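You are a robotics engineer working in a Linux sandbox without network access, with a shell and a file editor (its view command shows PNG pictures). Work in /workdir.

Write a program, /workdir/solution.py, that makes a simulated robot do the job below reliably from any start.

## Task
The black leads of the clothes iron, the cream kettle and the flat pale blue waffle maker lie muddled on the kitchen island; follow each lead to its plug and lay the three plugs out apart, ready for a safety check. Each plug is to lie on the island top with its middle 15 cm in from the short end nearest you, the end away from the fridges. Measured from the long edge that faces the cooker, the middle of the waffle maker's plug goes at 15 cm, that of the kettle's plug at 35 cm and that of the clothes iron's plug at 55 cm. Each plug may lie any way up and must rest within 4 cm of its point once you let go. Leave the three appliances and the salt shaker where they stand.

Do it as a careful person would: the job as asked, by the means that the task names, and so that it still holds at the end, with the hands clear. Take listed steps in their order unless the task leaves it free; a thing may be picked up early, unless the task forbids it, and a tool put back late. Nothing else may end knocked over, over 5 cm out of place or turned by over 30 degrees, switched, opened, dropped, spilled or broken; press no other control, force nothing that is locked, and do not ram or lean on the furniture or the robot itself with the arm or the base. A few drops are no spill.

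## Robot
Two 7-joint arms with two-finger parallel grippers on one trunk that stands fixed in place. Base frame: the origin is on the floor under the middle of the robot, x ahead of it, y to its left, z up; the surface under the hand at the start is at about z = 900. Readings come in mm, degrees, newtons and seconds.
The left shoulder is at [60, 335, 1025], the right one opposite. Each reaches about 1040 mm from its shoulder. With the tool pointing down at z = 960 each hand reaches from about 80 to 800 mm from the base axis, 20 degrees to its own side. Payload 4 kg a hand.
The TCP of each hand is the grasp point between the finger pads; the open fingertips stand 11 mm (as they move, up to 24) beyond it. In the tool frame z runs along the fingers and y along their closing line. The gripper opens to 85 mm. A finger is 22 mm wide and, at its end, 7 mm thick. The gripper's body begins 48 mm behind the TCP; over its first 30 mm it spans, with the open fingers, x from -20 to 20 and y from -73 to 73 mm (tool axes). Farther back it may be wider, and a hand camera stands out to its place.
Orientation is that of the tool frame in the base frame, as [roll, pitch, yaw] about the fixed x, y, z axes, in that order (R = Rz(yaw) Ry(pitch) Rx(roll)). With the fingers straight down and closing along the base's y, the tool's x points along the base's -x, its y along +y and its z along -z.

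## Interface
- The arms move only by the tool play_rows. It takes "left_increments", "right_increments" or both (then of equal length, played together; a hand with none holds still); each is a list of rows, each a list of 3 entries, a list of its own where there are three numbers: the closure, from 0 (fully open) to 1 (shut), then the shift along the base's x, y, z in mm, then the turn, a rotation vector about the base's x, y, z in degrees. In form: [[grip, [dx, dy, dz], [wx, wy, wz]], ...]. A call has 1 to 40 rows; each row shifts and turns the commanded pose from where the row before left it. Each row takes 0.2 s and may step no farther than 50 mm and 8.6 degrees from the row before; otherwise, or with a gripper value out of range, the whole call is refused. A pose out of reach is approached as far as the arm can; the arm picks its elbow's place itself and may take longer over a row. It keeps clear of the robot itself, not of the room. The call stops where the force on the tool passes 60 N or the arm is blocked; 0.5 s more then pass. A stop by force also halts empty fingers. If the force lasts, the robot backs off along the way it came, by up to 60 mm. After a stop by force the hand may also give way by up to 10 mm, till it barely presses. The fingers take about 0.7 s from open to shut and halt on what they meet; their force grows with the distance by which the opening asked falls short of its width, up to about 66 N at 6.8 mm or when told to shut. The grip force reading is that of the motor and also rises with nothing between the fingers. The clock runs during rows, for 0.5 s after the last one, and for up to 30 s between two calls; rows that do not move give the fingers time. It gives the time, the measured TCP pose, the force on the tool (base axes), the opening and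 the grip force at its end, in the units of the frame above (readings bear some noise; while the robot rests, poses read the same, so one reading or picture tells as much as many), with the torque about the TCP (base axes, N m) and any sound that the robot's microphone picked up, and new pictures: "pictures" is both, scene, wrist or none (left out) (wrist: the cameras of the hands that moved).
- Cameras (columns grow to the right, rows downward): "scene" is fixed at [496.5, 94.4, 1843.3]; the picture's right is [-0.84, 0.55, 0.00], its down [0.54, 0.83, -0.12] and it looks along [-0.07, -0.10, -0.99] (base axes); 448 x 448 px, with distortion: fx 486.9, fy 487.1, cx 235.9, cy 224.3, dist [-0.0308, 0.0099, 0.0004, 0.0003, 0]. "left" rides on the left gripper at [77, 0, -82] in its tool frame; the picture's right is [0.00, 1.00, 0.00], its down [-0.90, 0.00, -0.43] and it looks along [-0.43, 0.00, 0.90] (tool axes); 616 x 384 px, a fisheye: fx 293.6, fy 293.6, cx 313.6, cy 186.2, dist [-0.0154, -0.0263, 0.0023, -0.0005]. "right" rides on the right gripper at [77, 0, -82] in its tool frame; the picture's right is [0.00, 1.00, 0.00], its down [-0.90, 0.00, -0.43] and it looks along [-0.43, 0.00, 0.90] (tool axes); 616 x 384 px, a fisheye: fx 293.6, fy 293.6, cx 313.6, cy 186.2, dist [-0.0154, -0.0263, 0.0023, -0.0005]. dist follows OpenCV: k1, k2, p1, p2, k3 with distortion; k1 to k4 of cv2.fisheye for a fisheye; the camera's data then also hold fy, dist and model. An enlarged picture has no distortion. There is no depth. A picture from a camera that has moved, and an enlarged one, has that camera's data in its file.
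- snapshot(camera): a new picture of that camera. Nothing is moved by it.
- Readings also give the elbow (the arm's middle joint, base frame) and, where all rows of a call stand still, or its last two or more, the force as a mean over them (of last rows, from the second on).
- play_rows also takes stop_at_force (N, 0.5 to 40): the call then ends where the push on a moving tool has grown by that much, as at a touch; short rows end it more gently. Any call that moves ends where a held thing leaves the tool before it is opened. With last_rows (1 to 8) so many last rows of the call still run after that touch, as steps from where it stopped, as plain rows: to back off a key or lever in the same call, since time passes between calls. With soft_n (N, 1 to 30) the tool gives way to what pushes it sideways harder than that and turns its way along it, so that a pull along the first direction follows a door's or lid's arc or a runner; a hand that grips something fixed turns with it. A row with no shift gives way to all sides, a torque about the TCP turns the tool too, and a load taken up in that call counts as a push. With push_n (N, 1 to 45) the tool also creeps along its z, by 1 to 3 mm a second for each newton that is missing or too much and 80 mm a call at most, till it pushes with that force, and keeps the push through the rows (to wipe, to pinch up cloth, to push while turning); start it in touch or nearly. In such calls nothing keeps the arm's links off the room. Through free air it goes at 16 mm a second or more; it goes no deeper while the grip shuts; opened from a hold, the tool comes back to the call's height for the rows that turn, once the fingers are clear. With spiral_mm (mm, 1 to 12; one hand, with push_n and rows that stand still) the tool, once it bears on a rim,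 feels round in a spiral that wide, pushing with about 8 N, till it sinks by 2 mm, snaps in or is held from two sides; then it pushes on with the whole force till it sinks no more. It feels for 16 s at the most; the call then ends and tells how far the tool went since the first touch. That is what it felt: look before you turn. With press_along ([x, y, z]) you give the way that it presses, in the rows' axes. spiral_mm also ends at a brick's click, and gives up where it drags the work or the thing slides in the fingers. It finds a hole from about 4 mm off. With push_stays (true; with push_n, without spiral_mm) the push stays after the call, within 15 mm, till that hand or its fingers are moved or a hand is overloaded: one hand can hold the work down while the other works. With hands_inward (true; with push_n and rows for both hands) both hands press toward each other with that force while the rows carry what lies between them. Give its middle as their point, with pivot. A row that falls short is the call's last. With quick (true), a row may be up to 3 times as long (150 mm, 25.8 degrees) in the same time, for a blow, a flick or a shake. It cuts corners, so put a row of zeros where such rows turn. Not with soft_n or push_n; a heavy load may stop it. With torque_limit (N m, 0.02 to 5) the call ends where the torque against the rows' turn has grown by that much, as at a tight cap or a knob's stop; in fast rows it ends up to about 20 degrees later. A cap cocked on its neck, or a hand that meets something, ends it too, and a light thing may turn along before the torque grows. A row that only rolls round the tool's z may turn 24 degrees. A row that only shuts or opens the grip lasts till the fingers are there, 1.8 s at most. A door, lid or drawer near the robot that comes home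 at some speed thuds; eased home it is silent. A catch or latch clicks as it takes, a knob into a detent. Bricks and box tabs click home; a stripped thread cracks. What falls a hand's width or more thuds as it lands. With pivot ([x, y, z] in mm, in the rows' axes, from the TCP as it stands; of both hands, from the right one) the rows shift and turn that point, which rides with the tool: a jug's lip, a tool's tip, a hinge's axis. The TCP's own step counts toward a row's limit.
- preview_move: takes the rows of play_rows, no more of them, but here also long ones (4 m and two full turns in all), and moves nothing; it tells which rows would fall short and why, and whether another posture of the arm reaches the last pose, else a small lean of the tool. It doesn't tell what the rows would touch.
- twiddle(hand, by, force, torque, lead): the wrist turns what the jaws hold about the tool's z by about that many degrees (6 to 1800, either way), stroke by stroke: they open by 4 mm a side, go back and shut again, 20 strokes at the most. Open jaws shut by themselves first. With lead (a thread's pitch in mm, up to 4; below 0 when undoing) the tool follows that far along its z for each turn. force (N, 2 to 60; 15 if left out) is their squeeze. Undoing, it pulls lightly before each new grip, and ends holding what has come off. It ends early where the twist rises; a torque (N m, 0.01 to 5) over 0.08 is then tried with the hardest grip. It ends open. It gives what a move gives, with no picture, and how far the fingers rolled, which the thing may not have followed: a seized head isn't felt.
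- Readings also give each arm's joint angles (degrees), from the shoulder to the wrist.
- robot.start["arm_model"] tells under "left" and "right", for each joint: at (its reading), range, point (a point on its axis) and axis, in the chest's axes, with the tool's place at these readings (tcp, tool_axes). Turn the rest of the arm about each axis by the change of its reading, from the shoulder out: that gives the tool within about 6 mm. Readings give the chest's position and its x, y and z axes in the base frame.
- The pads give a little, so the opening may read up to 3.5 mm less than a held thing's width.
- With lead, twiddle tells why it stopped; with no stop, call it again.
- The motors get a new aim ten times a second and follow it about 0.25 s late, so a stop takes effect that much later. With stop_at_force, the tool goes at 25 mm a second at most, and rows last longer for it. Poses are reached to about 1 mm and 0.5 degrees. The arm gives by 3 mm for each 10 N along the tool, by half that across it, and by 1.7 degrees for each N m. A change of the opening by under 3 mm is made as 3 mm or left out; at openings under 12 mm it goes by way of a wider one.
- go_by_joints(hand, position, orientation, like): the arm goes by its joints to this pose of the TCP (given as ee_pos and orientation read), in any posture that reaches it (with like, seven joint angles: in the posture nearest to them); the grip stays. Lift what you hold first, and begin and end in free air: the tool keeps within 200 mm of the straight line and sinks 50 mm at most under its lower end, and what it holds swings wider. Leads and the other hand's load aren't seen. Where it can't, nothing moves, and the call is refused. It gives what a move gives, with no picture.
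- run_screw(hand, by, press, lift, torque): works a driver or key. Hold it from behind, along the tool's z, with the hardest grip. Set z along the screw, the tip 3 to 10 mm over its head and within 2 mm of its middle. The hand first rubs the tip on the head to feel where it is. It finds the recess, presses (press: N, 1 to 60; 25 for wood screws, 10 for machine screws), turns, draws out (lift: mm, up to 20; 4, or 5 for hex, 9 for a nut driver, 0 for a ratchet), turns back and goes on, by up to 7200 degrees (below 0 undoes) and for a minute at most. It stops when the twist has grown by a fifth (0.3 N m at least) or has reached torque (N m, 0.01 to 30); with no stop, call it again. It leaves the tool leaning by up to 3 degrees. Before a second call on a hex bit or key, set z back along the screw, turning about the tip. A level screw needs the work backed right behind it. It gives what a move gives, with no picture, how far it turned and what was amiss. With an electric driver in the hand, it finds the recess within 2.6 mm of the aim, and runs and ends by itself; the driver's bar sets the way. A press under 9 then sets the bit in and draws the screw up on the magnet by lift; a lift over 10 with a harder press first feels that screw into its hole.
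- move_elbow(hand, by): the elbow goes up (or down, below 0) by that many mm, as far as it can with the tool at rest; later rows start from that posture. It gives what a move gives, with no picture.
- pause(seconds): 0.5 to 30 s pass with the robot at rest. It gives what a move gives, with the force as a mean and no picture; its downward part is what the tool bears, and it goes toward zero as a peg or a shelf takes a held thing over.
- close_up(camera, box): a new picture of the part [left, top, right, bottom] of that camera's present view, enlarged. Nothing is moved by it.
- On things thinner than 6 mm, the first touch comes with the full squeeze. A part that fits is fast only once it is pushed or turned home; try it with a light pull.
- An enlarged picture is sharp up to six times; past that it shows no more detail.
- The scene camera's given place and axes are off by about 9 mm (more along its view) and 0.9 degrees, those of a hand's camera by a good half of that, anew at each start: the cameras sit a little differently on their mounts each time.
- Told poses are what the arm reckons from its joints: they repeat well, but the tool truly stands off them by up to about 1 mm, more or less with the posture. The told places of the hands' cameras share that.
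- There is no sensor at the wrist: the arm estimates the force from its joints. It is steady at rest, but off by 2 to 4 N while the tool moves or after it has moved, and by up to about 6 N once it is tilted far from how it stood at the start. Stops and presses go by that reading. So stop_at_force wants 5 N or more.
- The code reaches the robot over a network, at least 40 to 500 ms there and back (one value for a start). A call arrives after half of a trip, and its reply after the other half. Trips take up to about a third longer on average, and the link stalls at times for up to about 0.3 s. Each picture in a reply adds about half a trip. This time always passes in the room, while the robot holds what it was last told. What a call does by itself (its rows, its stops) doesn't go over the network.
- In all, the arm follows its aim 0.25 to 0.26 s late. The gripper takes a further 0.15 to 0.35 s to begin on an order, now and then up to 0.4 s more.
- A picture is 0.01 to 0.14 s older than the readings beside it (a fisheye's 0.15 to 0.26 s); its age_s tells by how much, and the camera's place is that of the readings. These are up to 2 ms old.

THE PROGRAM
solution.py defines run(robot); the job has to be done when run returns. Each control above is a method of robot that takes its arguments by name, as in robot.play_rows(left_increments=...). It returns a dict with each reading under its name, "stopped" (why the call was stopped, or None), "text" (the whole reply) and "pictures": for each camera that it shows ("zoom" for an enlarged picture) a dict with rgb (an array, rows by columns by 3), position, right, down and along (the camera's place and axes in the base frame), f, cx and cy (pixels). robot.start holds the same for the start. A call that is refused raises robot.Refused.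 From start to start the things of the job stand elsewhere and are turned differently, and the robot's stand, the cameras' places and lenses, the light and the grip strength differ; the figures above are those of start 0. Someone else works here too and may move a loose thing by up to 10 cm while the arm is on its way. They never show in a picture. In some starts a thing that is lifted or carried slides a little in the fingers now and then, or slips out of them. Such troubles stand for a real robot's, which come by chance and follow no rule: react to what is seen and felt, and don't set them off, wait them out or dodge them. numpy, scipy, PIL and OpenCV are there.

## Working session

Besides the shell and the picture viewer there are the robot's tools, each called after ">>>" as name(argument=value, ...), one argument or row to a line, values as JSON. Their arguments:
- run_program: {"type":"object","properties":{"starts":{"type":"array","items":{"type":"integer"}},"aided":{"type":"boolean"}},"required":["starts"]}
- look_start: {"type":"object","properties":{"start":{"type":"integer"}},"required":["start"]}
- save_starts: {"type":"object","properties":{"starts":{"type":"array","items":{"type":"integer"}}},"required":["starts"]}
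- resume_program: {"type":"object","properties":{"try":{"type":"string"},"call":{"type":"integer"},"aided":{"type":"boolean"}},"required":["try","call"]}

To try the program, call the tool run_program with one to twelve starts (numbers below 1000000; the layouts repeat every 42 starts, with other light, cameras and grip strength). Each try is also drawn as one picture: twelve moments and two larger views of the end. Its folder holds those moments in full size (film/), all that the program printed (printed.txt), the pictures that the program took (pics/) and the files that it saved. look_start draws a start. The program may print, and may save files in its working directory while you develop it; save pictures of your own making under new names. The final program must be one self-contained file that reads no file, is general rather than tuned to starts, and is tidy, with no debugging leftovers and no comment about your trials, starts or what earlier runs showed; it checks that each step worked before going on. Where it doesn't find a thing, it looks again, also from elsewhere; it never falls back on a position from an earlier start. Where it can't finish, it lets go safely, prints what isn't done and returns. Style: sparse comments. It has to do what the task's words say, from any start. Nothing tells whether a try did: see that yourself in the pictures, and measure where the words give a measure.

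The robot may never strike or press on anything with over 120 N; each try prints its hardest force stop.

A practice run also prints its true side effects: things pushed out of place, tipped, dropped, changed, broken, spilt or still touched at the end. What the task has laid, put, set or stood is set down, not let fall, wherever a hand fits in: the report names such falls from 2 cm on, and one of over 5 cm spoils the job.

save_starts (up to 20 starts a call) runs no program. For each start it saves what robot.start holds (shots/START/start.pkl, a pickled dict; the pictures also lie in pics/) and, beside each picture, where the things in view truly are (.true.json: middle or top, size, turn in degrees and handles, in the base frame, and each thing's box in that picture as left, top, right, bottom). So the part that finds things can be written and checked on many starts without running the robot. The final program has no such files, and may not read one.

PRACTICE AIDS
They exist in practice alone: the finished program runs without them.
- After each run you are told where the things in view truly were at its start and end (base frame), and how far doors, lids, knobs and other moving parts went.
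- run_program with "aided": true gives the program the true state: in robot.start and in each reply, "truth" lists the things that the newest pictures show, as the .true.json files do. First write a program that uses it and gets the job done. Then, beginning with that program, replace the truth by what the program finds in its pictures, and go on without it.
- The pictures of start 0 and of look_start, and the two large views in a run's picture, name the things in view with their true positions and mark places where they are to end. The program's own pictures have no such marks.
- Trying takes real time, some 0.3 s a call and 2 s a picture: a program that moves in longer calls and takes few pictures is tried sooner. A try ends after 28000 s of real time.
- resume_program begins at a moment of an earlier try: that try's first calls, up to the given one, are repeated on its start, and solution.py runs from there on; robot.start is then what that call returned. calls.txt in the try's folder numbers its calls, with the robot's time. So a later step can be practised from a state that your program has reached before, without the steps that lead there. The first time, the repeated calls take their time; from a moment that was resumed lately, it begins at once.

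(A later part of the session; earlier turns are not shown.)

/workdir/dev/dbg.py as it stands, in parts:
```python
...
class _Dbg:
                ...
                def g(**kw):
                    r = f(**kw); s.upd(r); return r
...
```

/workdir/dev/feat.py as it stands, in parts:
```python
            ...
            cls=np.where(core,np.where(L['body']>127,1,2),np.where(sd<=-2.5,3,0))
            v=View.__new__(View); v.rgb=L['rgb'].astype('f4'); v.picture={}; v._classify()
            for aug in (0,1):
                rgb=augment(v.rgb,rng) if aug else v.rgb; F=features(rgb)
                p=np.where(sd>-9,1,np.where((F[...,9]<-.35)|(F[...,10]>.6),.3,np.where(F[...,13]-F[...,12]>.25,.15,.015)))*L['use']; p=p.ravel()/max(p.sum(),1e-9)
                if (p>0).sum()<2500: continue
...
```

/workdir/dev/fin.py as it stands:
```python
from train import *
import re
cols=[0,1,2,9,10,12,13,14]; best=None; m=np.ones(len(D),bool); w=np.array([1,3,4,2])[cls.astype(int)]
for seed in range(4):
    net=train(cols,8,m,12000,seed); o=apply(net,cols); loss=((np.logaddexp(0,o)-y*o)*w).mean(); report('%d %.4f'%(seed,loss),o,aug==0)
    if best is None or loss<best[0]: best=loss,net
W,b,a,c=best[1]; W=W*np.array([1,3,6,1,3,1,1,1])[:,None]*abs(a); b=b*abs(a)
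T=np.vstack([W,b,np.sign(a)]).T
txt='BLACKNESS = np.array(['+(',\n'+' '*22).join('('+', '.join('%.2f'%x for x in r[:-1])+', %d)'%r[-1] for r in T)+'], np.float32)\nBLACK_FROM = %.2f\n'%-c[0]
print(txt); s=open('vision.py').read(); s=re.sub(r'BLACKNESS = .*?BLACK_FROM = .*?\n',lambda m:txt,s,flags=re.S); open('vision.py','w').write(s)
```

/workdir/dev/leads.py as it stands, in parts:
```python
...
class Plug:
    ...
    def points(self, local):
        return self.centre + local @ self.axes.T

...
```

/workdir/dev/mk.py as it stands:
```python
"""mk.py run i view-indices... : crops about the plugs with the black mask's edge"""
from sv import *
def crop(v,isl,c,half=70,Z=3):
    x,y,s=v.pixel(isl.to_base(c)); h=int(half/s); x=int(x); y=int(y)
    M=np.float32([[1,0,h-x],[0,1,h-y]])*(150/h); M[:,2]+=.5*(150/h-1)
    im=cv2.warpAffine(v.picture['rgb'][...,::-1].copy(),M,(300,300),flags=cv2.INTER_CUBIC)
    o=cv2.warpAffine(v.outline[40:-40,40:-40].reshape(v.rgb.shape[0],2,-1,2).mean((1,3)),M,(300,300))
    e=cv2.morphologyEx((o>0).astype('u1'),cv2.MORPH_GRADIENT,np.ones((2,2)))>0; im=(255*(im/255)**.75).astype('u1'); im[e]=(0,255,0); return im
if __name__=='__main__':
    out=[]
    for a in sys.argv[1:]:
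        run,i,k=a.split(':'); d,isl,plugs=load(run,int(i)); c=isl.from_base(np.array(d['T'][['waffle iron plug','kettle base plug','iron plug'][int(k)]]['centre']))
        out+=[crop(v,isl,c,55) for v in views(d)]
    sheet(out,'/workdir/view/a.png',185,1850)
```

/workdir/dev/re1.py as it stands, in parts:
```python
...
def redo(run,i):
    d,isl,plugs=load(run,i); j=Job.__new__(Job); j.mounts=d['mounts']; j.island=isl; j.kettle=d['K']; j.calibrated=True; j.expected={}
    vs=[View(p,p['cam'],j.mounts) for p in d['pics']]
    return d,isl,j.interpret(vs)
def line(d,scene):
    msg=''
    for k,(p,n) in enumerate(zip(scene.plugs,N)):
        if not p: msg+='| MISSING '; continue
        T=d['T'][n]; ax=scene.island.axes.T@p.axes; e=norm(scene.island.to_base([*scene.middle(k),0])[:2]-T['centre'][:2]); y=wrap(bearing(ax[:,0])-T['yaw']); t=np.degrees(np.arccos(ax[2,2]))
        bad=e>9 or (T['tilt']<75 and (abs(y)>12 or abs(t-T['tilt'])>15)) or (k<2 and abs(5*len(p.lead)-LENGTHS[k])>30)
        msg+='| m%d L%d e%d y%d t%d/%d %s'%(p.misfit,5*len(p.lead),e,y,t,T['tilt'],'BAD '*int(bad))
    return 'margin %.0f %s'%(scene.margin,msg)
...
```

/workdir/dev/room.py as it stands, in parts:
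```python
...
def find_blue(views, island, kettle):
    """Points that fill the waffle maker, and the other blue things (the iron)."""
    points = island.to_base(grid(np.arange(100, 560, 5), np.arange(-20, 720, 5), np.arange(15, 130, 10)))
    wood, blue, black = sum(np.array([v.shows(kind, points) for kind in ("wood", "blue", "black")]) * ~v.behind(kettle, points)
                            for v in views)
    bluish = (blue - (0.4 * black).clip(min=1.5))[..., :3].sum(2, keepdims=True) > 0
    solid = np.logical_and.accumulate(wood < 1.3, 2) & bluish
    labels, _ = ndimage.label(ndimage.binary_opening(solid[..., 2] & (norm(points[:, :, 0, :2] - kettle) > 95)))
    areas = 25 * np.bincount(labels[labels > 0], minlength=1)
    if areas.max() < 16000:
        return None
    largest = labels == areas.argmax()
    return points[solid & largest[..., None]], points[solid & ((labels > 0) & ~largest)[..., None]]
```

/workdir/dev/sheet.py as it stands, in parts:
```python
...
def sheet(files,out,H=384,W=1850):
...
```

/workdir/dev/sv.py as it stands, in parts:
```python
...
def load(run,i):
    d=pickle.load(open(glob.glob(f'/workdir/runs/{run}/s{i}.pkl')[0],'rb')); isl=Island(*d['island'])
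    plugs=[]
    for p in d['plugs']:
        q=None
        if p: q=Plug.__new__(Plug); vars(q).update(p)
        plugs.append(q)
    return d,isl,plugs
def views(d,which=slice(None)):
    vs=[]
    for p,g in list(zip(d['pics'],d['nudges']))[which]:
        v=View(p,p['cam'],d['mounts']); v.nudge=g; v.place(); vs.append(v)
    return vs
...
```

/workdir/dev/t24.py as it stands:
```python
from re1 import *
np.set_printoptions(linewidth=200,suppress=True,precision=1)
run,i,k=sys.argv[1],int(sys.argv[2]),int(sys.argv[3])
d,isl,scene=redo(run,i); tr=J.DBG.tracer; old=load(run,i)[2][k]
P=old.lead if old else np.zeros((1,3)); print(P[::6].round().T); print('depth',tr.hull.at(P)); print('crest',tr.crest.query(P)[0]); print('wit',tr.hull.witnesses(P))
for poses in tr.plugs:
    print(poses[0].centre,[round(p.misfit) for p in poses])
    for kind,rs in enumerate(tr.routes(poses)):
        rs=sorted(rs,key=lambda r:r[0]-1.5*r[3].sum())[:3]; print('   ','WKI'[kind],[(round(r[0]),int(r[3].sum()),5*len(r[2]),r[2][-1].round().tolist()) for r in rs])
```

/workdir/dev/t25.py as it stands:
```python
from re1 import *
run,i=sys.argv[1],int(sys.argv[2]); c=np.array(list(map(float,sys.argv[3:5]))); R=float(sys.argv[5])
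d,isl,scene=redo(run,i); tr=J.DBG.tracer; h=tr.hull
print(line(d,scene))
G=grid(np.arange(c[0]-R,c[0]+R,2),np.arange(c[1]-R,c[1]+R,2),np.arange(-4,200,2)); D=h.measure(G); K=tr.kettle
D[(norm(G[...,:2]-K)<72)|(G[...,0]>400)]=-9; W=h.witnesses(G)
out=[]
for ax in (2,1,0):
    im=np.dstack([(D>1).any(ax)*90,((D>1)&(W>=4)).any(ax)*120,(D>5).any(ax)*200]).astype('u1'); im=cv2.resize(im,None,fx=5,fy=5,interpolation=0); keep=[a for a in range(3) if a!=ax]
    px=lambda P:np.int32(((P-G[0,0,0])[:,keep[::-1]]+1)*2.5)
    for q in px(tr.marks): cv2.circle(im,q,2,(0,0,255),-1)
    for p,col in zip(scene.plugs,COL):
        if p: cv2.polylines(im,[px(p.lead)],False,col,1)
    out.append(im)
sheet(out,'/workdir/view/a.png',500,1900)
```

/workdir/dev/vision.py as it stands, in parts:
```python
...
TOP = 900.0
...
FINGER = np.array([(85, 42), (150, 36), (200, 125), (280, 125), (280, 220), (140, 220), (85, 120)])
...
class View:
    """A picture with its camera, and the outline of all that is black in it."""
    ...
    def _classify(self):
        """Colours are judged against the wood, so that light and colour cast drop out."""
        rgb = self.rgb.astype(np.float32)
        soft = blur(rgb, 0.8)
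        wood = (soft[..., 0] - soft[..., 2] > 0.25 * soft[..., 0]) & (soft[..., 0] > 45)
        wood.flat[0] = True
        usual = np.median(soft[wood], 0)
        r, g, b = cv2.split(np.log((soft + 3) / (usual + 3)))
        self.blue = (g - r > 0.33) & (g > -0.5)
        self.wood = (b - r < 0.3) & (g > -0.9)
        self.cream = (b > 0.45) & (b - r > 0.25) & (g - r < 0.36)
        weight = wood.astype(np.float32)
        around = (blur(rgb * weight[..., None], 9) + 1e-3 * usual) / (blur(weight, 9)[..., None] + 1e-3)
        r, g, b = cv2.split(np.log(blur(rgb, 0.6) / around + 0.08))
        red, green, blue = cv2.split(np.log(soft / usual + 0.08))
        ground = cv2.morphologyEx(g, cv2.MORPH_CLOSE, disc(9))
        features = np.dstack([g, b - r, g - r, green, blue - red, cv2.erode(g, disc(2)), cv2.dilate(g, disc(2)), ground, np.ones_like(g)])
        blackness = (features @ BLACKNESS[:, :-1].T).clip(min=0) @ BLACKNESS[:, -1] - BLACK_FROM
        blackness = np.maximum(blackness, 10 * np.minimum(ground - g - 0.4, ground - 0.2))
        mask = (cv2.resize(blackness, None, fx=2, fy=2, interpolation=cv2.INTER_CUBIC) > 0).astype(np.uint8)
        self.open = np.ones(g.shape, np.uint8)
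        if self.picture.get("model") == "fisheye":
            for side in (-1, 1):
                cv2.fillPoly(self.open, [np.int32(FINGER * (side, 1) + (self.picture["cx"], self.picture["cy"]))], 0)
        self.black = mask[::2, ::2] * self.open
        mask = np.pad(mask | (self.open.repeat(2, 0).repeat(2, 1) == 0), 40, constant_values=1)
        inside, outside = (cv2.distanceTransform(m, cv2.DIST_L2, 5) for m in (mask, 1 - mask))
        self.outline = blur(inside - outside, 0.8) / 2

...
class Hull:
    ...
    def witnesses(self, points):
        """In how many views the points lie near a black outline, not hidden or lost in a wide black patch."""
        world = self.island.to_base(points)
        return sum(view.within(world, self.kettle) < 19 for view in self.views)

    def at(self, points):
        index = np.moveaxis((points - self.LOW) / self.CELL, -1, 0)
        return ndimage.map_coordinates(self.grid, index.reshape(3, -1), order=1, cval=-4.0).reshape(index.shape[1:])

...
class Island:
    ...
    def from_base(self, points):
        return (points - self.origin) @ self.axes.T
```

View /workdir/view/a.png

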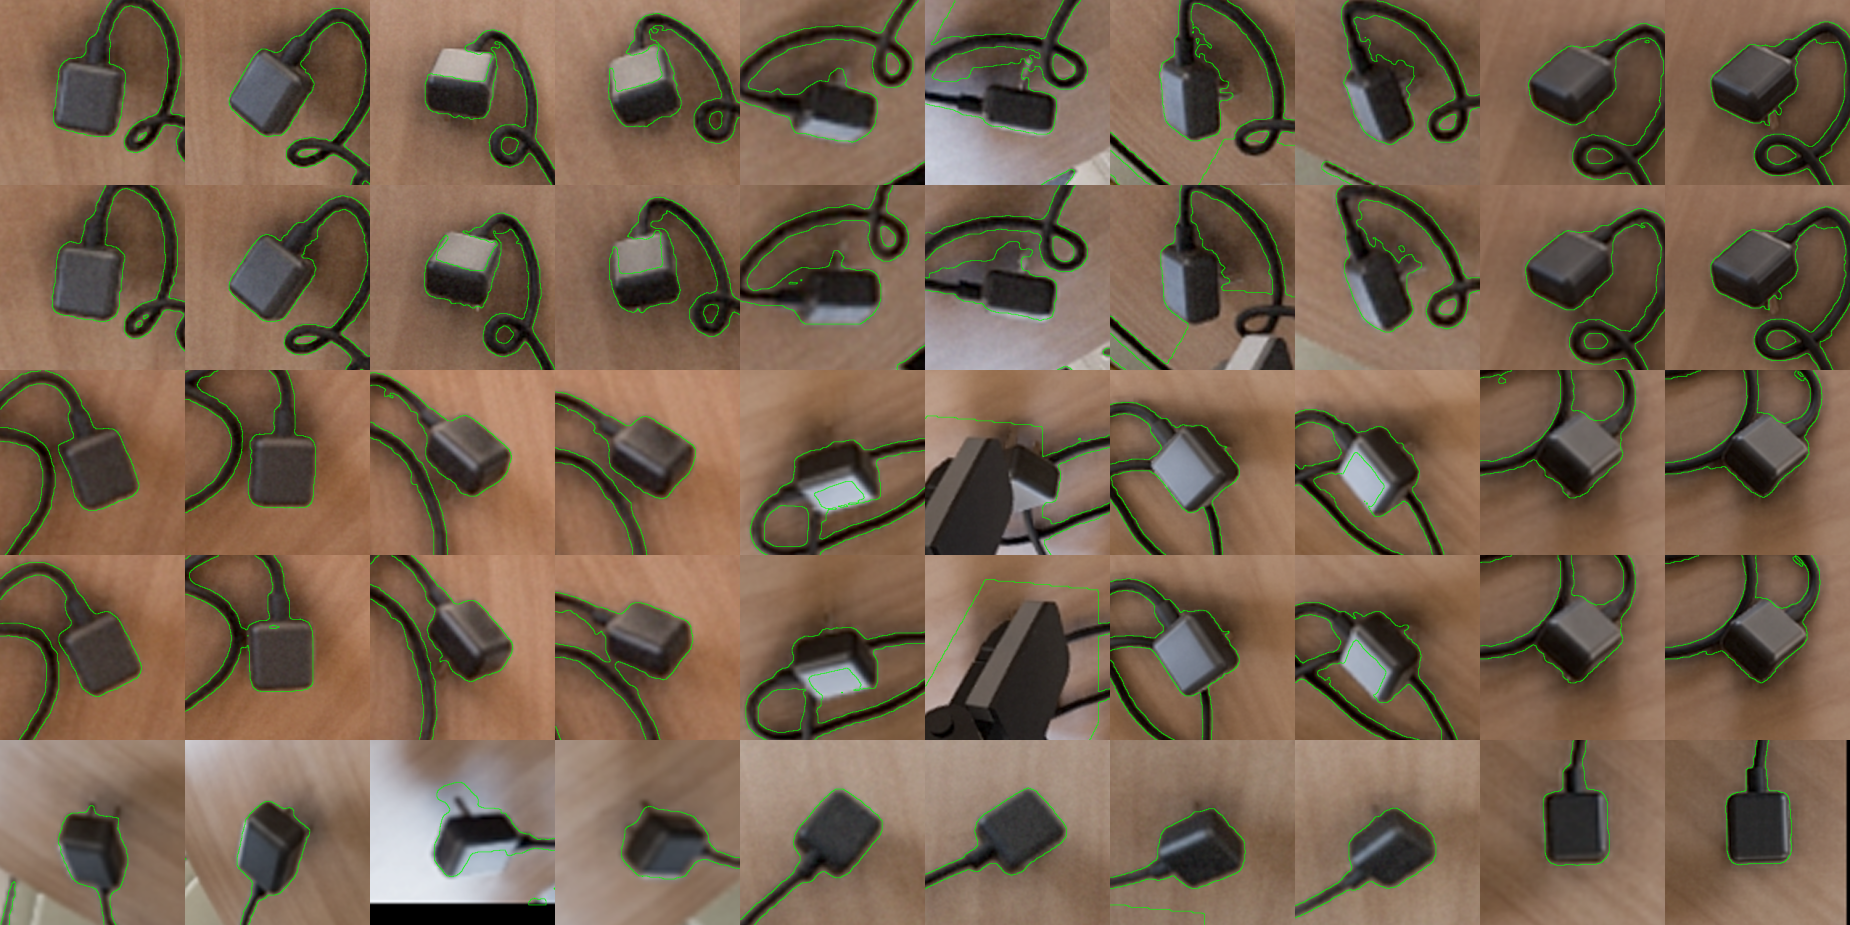

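```bash
cd /workdir/dev; export OMP_NUM_THREADS=1 OPENBLAS_NUM_THREADS=1; python - <<'E'
s=open('vision.py').read()
s=s.replace("""        weight = wood.astype(np.float32)
""","""        _, labels, stats, _ = cv2.connectedComponentsWithStats(((b - r > 0.22) & (g > -0.2)).astype(np.uint8))
        glint = (stats[:, cv2.CC_STAT_AREA] < (50 * self.picture["f"] / (self.eye[2] - TOP)) ** 2)[labels]
        weight = wood.astype(np.float32)
""")
old=s[s.index("        mask = (cv2.resize(blackness"):s.index("        inside, outside = ")]
new='''        self.open = np.ones(g.shape, np.uint8)
        if self.picture.get("model") == "fisheye":
            for side in (-1, 1):
                cv2.fillPoly(self.open, [np.int32(FINGER * (side, 1) + (self.picture["cx"], self.picture["cy"]))], 0)
        self.black = (blackness > 0) * self.open
        blackness[glint | (self.open == 0)] = 3
        mask = np.pad(cv2.resize(blackness, None, fx=2, fy=2, interpolation=cv2.INTER_CUBIC) > 0, 40, constant_values=1).astype(np.uint8)
'''
s=s.replace(old,new)
open('vision.py','w').write(s)
E
python mk.py 011_start15:3:0 011_start6:3:1 011_start17:4:0 009_start23:4:0 009_start29:9:0 009_start29:13:0; (OUT=/workdir/view/c.png python re1.py 011_start15 3 5 011_start6 1 2 3 011_start17 4 009_start29 9 13 > /tmp/r1.txt &  OUT=/workdir/view/b.png python re1.py 009_start0 0 14 009_start23 0 4 009_start22 0 010_start8 1 011_start5 0 011_start18 0 > /tmp/r2.txt; wait); cat /tmp/r1.txt /tmp/r2.txt
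```

```text
15/3 11s 306MB 3.05 margin 82 | m11 L425 e1 y2 t46/44 | m1 L325 e0 y1 t0/1 | m4 L125 e1 y-2 t13/8 
15/5 12s 406MB 3.08 margin 73 | m15 L425 e1 y4 t48/44 | m1 L325 e1 y-1 t1/1 | m2 L130 e1 y0 t9/8 
6/1 10s 416MB 2.96 margin 50 | m15 L425 e1 y-5 t29/29 | m11 L320 e1 y-1 t35/34 | m2 L160 e1 y0 t9/7 
6/2 9s 422MB 2.95 margin 62 | m2 L425 e0 y0 t13/15 | m14 L320 e1 y-1 t32/34 | m3 L160 e1 y1 t9/7 
6/3 7s 424MB 2.86 margin 26 | m5 L425 e0 y0 t14/15 | MISSING | m2 L160 e0 y0 t10/7 
17/4 6s 434MB 2.97 margin 159 | m44 L430 e8 y4 t47/2 BAD | m4 L325 e1 y0 t28/28 | m7 L140 e1 y1 t9/9 
29/9 9s 434MB 2.97 margin 58 | m7 L430 e0 y1 t33/34 | m10 L320 e1 y-1 t14/16 | m31 L200 e9 y3 t86/90 BAD 
29/13 9s 434MB 3.02 margin 63 | m89 L450 e9 y7 t86/33 BAD | m29 L310 e8 y0 t75/70 | m32 L200 e9 y-16 t87/90 BAD 
0/0 12s 306MB 2.89 margin 35 | m7 L430 e1 y1 t3/1 | m1 L320 e1 y-1 t5/7 | m3 L440 e1 y-2 t2/1 
0/14 15s 408MB 3.0 margin 12 | m28 L430 e1 y-5 t53/44 | m30 L320 e1 y1 t32/29 | m3 L340 e0 y0 t3/5 
23/0 15s 414MB 2.93 margin 158 | m5 L415 e1 y-1 t9/8 | m1 L325 e1 y0 t5/6 | m1 L750 e1 y0 t2/1 
23/4 11s 427MB 2.95 margin 126 | m52 L340 e6 y-1 t55/34 BAD | m19 L325 e2 y0 t48/46 | m2 L290 e1 y0 t7/6 
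22/0 9s 427MB 3.04 margin 209 | m4 L430 e2 y0 t21/21 | m5 L330 e1 y-1 t1/1 | m5 L330 e0 y2 t25/25 
8/1 12s 427MB 2.8 margin 47 | m2 L430 e0 y0 t2/3 | m9 L325 e2 y-1 t3/0 | m3 L205 e1 y0 t4/3 
5/0 12s 434MB 2.9 margin 132 | m2 L430 e0 y-1 t3/4 | m3 L320 e1 y0 t1/2 | m3 L245 e1 y0 t5/6 
18/0 14s 435MB 3.04 margin 14 | m2 L425 e0 y1 t4/3 | m1 L325 e0 y1 t3/2 | m0 L710 e1 y0 t3/1 
```

View /workdir/view/a.png

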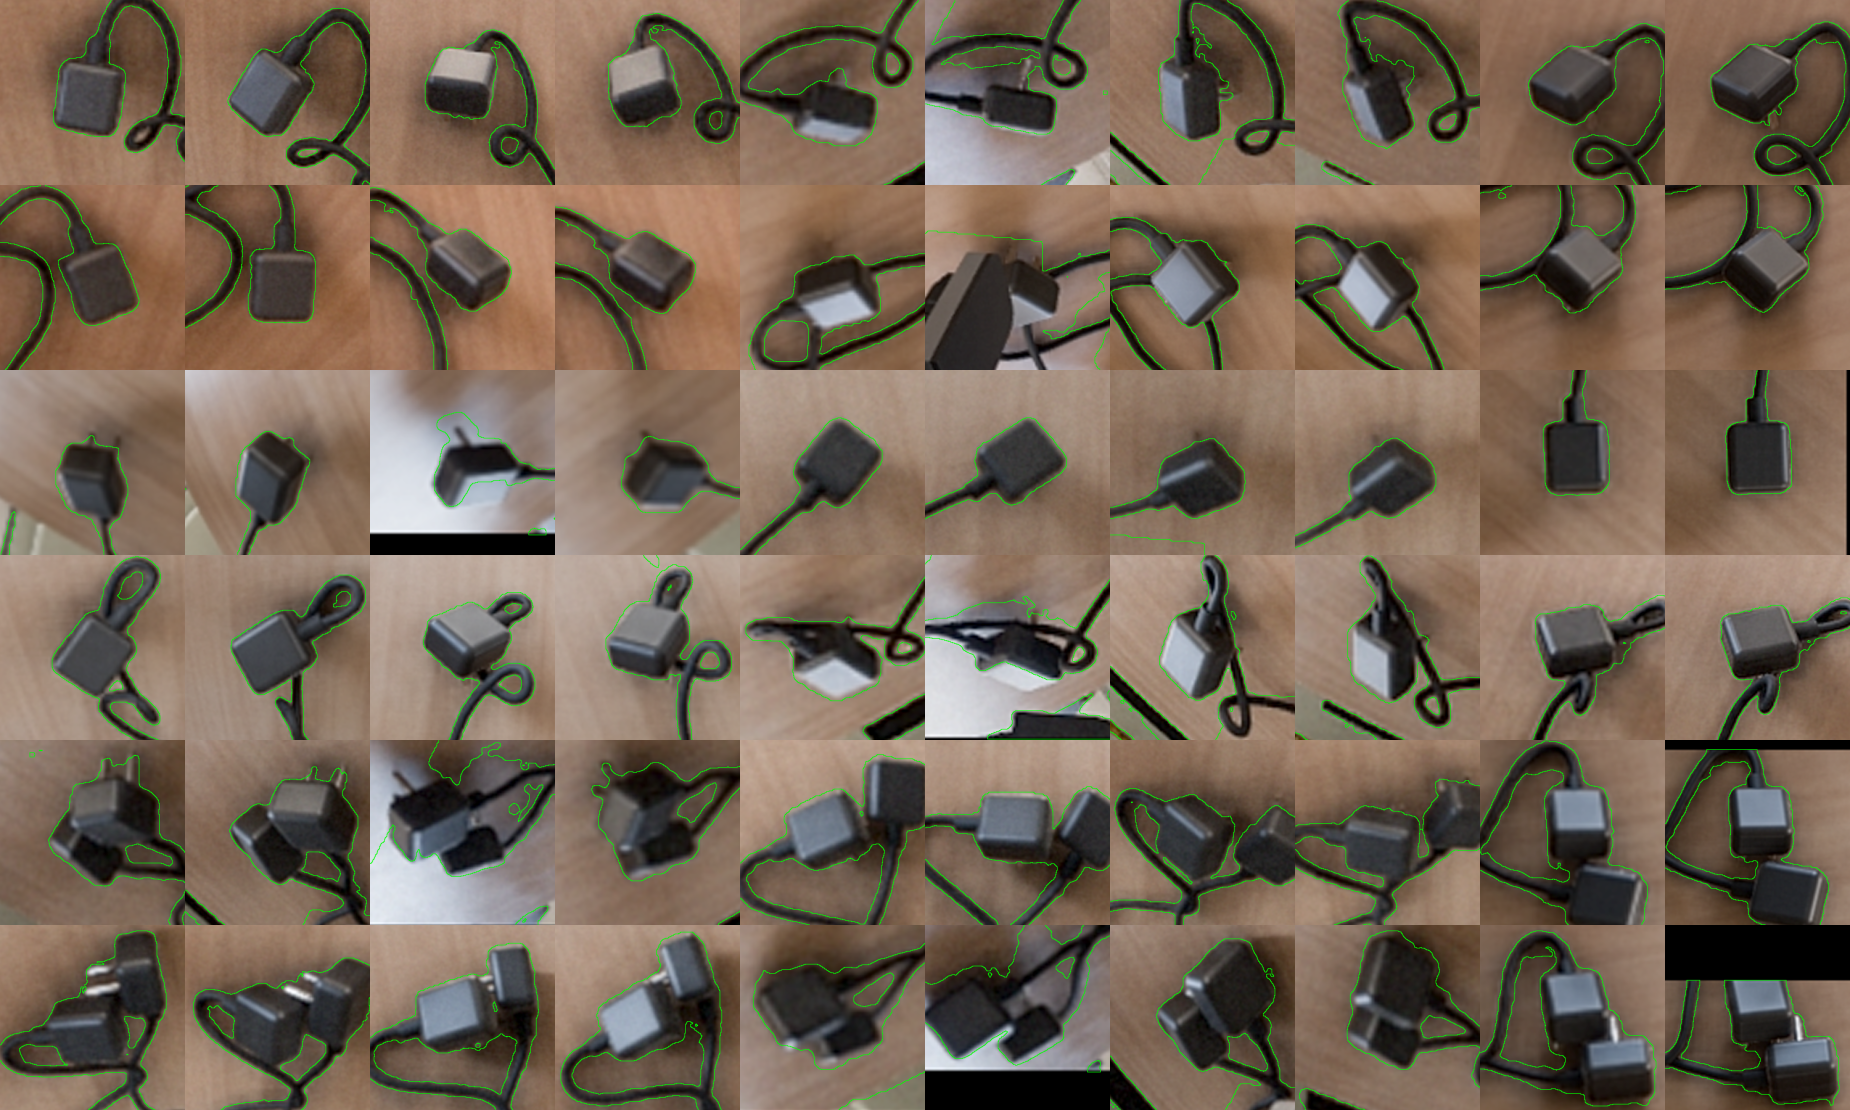

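```bash
cd /workdir/dev; export OMP_NUM_THREADS=1 OPENBLAS_NUM_THREADS=1; python - <<'E'
s=open('vision.py').read()
s=s.replace("""** 2)[labels]
""","""** 2)[labels] | (b - r > 0.53)
""")
open('vision.py','w').write(s)
E
cat > t30.py <<'E'
from re1 import *
import leads
f0=leads.fit_plug
def f(h,c):
    r=f0(h,c); print('   peak',c.round(),h.at(c[None]).round(1),'->',r[0].centre.round(),round(r[0].misfit),h.witnesses(r[0].centre[None])); return r
leads.fit_plug=f
d,isl,scene=redo(sys.argv[1],int(sys.argv[2])); print(line(d,scene)); print([isl.from_base(np.array(d['T'][n]['centre'])).round() for n in N])
E
python t30.py 011_start6 3; (OUT=/workdir/view/c.png python re1.py 011_start15 3 011_start6 1 2 011_start17 4 0 009_start29 9 13 010_start11 0 > /tmp/r1.txt &  OUT=/workdir/view/b.png python re1.py 009_start0 0 14 009_start23 0 4 009_start22 0 010_start8 1 011_start5 0 011_start18 0 > /tmp/r2.txt; wait); cat /tmp/r1.txt /tmp/r2.txt
```

```text
   peak [165. 173.  30.] [17.2] -> [165. 172.  30.] 5 [6]
   peak [240. 537.  30.] [16.1] -> [240. 537.  30.] 3 [5]
   peak [141. 357.  29.] [10.5] -> [137. 347.  27.] 14 [7]
   peak [169. 169.  13.] [10.4] -> [165. 172.  30.] 5 [6]
   peak [160. 176.  46.] [8.6] -> [165. 172.  30.] 5 [6]
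   peak [248. 545.  11.] [7.5] -> [240. 537.  30.] 3 [5]
   peak [148. 354.  16.] [6.3] -> [137. 347.  27.] 14 [7]
   peak [233. 528.  48.] [6.] -> [240. 537.  30.] 3 [5]
margin 36 | m5 L425 e0 y0 t14/15 | MISSING | m2 L160 e0 y0 t10/7 
[array([167., 171.,  21.]), array([141., 350.,  18.]), array([240., 536.,  21.])]
15/3 13s 313MB 3.06 margin 51 | m11 L350 e1 y2 t45/44 BAD | m1 L325 e0 y1 t1/1 | m5 L130 e1 y-1 t11/8 
6/1 11s 413MB 2.97 margin 30 | m14 L425 e1 y-5 t29/29 | m11 L320 e1 y-1 t35/34 | m2 L160 e1 y0 t9/7 
6/2 13s 413MB 2.93 margin 56 | m2 L425 e0 y0 t13/15 | m14 L320 e1 y-1 t32/34 | m3 L160 e1 y1 t9/7 
17/4 11s 414MB 2.96 margin 150 | m1 L430 e1 y0 t2/2 | m4 L325 e1 y0 t28/28 | m7 L140 e1 y1 t9/9 
17/0 16s 425MB 2.95 margin 176 | m2 L425 e0 y-1 t0/0 | m4 L315 e0 y0 t7/7 | m16 L200 e1 y0 t6/5 
29/9 13s 428MB 3.0 margin 54 | m7 L435 e0 y2 t34/34 | m10 L315 e1 y-3 t28/16 | m38 L200 e10 y30 t86/90 BAD 
29/13 14s 428MB 3.02 margin 44 | m88 L565 e9 y-157 t86/33 BAD | m35 L315 e8 y11 t74/70 | m32 L200 e9 y-15 t87/90 BAD 
11/0 16s 428MB 3.02 margin 123 | m1 L425 e1 y0 t1/0 | m1 L325 e1 y0 t1/1 | m0 L630 e1 y-1 t5/6 
0/0 21s 313MB 2.89 margin 21 | m5 L430 e1 y1 t0/1 | m1 L320 e1 y-1 t5/7 | m3 L440 e1 y-2 t2/1 
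0/14 20s 424MB 2.99 margin 2 | m28 L445 e1 y-11 t57/44 | m6 L320 e0 y0 t29/29 | m5 L340 e0 y0 t3/5 
23/0 17s 425MB 2.93 margin 133 | m8 L415 e1 y-1 t8/8 | m1 L325 e1 y0 t5/6 | m1 L750 e1 y0 t2/1 
23/4 18s 428MB 2.94 margin 129 | m25 L305 e2 y4 t40/34 BAD | m19 L315 e2 y0 t48/46 | m8 L290 e1 y0 t4/6 
22/0 13s 428MB 3.04 margin 186 | m4 L430 e2 y-1 t21/21 | m5 L330 e1 y-1 t2/1 | m5 L325 e0 y2 t25/25 
8/1 14s 429MB 2.8 margin 25 | m9 L425 e120 y60 t4/3 BAD | m2 L295 e121 y-61 t2/0 BAD | m3 L205 e1 y0 t4/3 
5/0 13s 429MB 2.9 margin 115 | m4 L425 e0 y-2 t2/4 | m3 L320 e1 y0 t1/2 | m3 L245 e1 y-1 t5/6 
18/0 17s 429MB 2.99 margin 61 | m2 L425 e0 y1 t4/3 | m1 L330 e0 y1 t4/2 | m0 L925 e1 y0 t3/1 
```

```bash
cd /workdir/dev; export OMP_NUM_THREADS=1 OPENBLAS_NUM_THREADS=1; python - <<'E'
s=open('room.py').read()
s=s.replace("""    return points[solid & largest[..., None]], points[solid & ((labels > 0) & ~largest)[..., None]]""","""    return points[solid & largest[..., None]], points[solid & ((areas > 3500)[labels] & ~largest)[..., None]]""")
open('room.py','w').write(s)
E
python t24.py 010_start8 1 0 | tail -12 & python t24.py 011_start15 3 0 | tail -12 > /tmp/r2.txt; wait; cat /tmp/r2.txt; python t25.py 010_start8 1 300 300 120;  cp ../view/a.png ../view/b.png; python t25.py 011_start15 3 200 200 100
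```

```text
[232.  213.5  30.4] [3]
    W [(11, 54, 430, [388.0, 209.0, 9.0]), (24, 62, 450, [394.0, 197.0, 50.0]), (43, 59, 490, [396.0, 169.0, 46.0])]
    K [(22, 37, 295, [330.0, 334.0, 9.0]), (30, 37, 310, [338.0, 320.0, 19.0]), (43, 41, 325, [336.0, 301.0, 12.0])]
    I [(79, 115, 1305, [-2.0, 467.0, 7.0]), (26, 59, 545, [451.0, 233.0, 6.0]), (67, 79, 1080, [449.0, 447.0, 63.0])]
[213.8 422.7  31.3] [3]
    W [(111, 0, 10, [410.0, 225.0, 5.0])]
    K [(111, 0, 10, [331.0, 334.0, 5.0])]
    I [(4, 26, 205, [-0.0, 468.0, 10.0]), (111, 0, 10, [0.0, 444.0, 5.0])]
[278.6 324.5  31.4] [9]
    W [(27, 52, 425, [396.0, 159.0, 44.0]), (42, 47, 370, [390.0, 205.0, 11.0]), (46, 49, 385, [395.0, 194.0, 48.0])]
    K [(52, 30, 230, [329.0, 331.0, 14.0]), (66, 38, 290, [355.0, 281.0, 12.0]), (62, 35, 250, [333.0, 321.0, 2.0])]
    I [(36, 51, 505, [449.0, 232.0, 2.0]), (66, 68, 855, [454.0, 441.0, 41.0]), (54, 52, 425, [441.0, 254.0, 50.0])]
[153.  366.5  30.4] [1]
    W [(58, 41, 485, [433.0, 238.0, 22.0]), (58, 32, 305, [387.0, 215.0, 8.0]), (58, 32, 300, [382.0, 218.0, 7.0])]
    K [(12, 41, 325, [331.0, 340.0, 11.0]), (32, 37, 320, [329.0, 340.0, -0.0]), (49, 34, 310, [330.0, 340.0, 9.0])]
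    I [(58, 41, 490, [440.0, 244.0, 19.0]), (59, 41, 485, [440.0, 252.0, 39.0]), (110, 0, 10, [0.0, 337.0, 5.0])]
[147.2 549.6  29.6] [6]
    W [(112, 0, 10, [400.0, 225.0, 5.0])]
    K [(112, 0, 10, [330.0, 336.0, 5.0])]
    I [(5, 16, 130, [-4.0, 531.0, 6.0]), (11, 16, 125, [-0.0, 540.0, 6.0]), (112, 0, 10, [0.0, 553.0, 5.0])]
[161.3 162.   26.4] [12]
    W [(59, 40, 350, [387.0, 215.0, 8.0]), (60, 40, 345, [382.0, 217.0, 9.0]), (115, 0, 10, [390.0, 205.0, 5.0])]
    K [(55, 43, 345, [330.0, 340.0, 10.0]), (61, 47, 365, [329.0, 339.0, 10.0]), (72, 43, 360, [332.0, 337.0, 16.0])]
    I [(64, 49, 545, [454.0, 437.0, 53.0]), (102, 55, 725, [443.0, 506.0, 149.0]), (92, 46, 510, [440.0, 420.0, 36.0])]
margin 25 | m9 L425 e120 y60 t4/3 BAD | m2 L295 e121 y-61 t2/0 BAD | m3 L205 e1 y0 t4/3 
margin 51 | m11 L350 e1 y2 t45/44 BAD | m1 L325 e0 y1 t1/1 | m5 L130 e1 y-1 t11/8 
```

View /workdir/view/b.png

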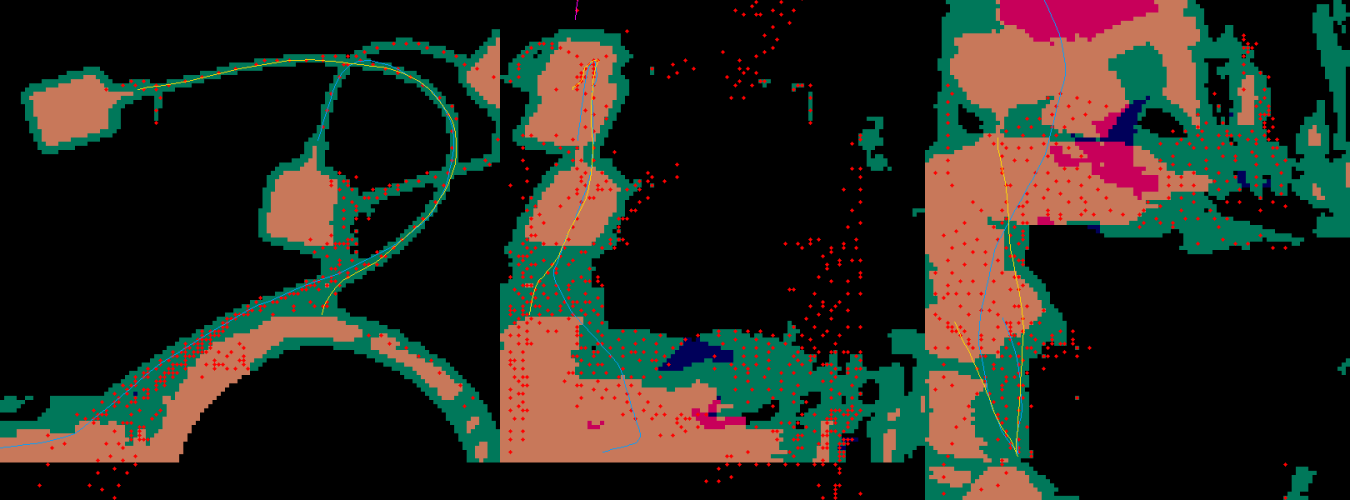

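```bash
cd /workdir/dev; export OMP_NUM_THREADS=1 OPENBLAS_NUM_THREADS=1; cp vision.py /tmp/vision_v3.py; python - <<'E'
s=open('feat.py').read()
s=s.replace("v=View.__new__(View); v.rgb=L['rgb'].astype('f4'); v.picture={}; v._classify()","v=View.__new__(View); v.rgb=L['rgb'].astype('f4'); v.black=y*0")
s=s.replace("*L['use']; p=","*L['use']*~((L['body']>0)&(F[...,9]>-.15)&(F[...,10]>.6)); p=")
open('feat.py','w').write(s)
s=open('vision.py').read()
s=s.replace("""        _, labels, stats, _ = cv2.connectedComponentsWithStats(((b - r > 0.22) & (g > -0.2)).astype(np.uint8))
        glint = (stats[:, cv2.CC_STAT_AREA] < (50 * self.picture["f"] / (self.eye[2] - TOP)) ** 2)[labels] | (b - r > 0.53)
""","""        pale, glare = (b - r > 0.22) & (g > -0.25), (b - r > 0.53) & (g - r < 0.42)
""")
s=s.replace("""        blackness[glint | (self.open == 0)] = 3
""","""        # A plug's glossy face may mirror a lamp: a small pale patch, or glare, beside a thick black one.
        per_mm = self.picture["f"] / (self.eye[2] - TOP)
        _, labels, stats, _ = cv2.connectedComponentsWithStats(pale.astype(np.uint8))
        thin = cv2.distanceTransform(self.black, cv2.DIST_L2, 3) < 7 * per_mm
        near = cv2.distanceTransform(thin.astype(np.uint8), cv2.DIST_L2, 3) < 30 * per_mm
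        small = stats[:, cv2.CC_STAT_AREA] < (50 * per_mm) ** 2
        blackness[small[labels] | glare & near | (self.open == 0)] = 3
""")
open('vision.py','w').write(s)
E
python lab.py '011*'; (python feat.py 0 & python feat.py 1; wait); python fin.py; python - <<'E'
from sv import *
out=[]
for run,i,idx in (('010_start8',1,(0,2,5,7)),('011_start17',4,(0,2,5,7)),('011_start15',3,(2,5,6,8))):
    d,isl,plugs=load(run,i); vs=views(d)
    for j in idx:
        v=vs[j]; im=v.rgb[...,::-1].copy(); m=v.outline[40:-40:2,40:-40:2]>0; im[m]=im[m]*.5+(0,110,0); out.append(im)
sheet(out,'/workdir/view/a.png',290,1900)
E
```

```text
0 0.1020                           body miss 0.20% lead miss 0.21% false 0.05% edge err 13.7%
1 0.1018                           body miss 0.18% lead miss 0.18% false 0.05% edge err 13.8%
2 0.1019                           body miss 0.18% lead miss 0.20% false 0.05% edge err 13.7%
3 0.1022                           body miss 0.18% lead miss 0.20% false 0.05% edge err 13.7%
BLACKNESS = np.array([(1.59, 0.92, -3.19, -2.17, 0.19, -1.05, -4.12, 0.30, -0.10, -1),
                      (-0.42, 1.08, 0.04, -0.72, -1.84, 0.49, -0.47, -3.62, 2.67, 1),
                      (-0.59, -2.81, 4.44, -3.57, 5.57, 3.61, -4.01, 3.23, -0.48, 1),
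                      (-3.06, -1.56, 1.38, -1.09, 2.62, -0.21, -0.19, 1.73, -1.30, 1),
                      (-2.61, -3.76, -5.53, 0.75, -4.48, 8.93, -0.54, -4.03, 4.45, -1),
                      (5.42, -4.15, -6.84, 0.85, -0.99, 2.10, -5.93, 1.01, 4.76, -1),
                      (-7.68, -5.70, 24.58, 10.47, 10.10, 14.12, -4.03, -2.23, -0.86, -1),
                      (4.10, -2.49, 7.42, -4.23, 6.57, -0.39, 0.02, -1.40, -3.01, 1)], np.float32)
BLACK_FROM = 0.22
```

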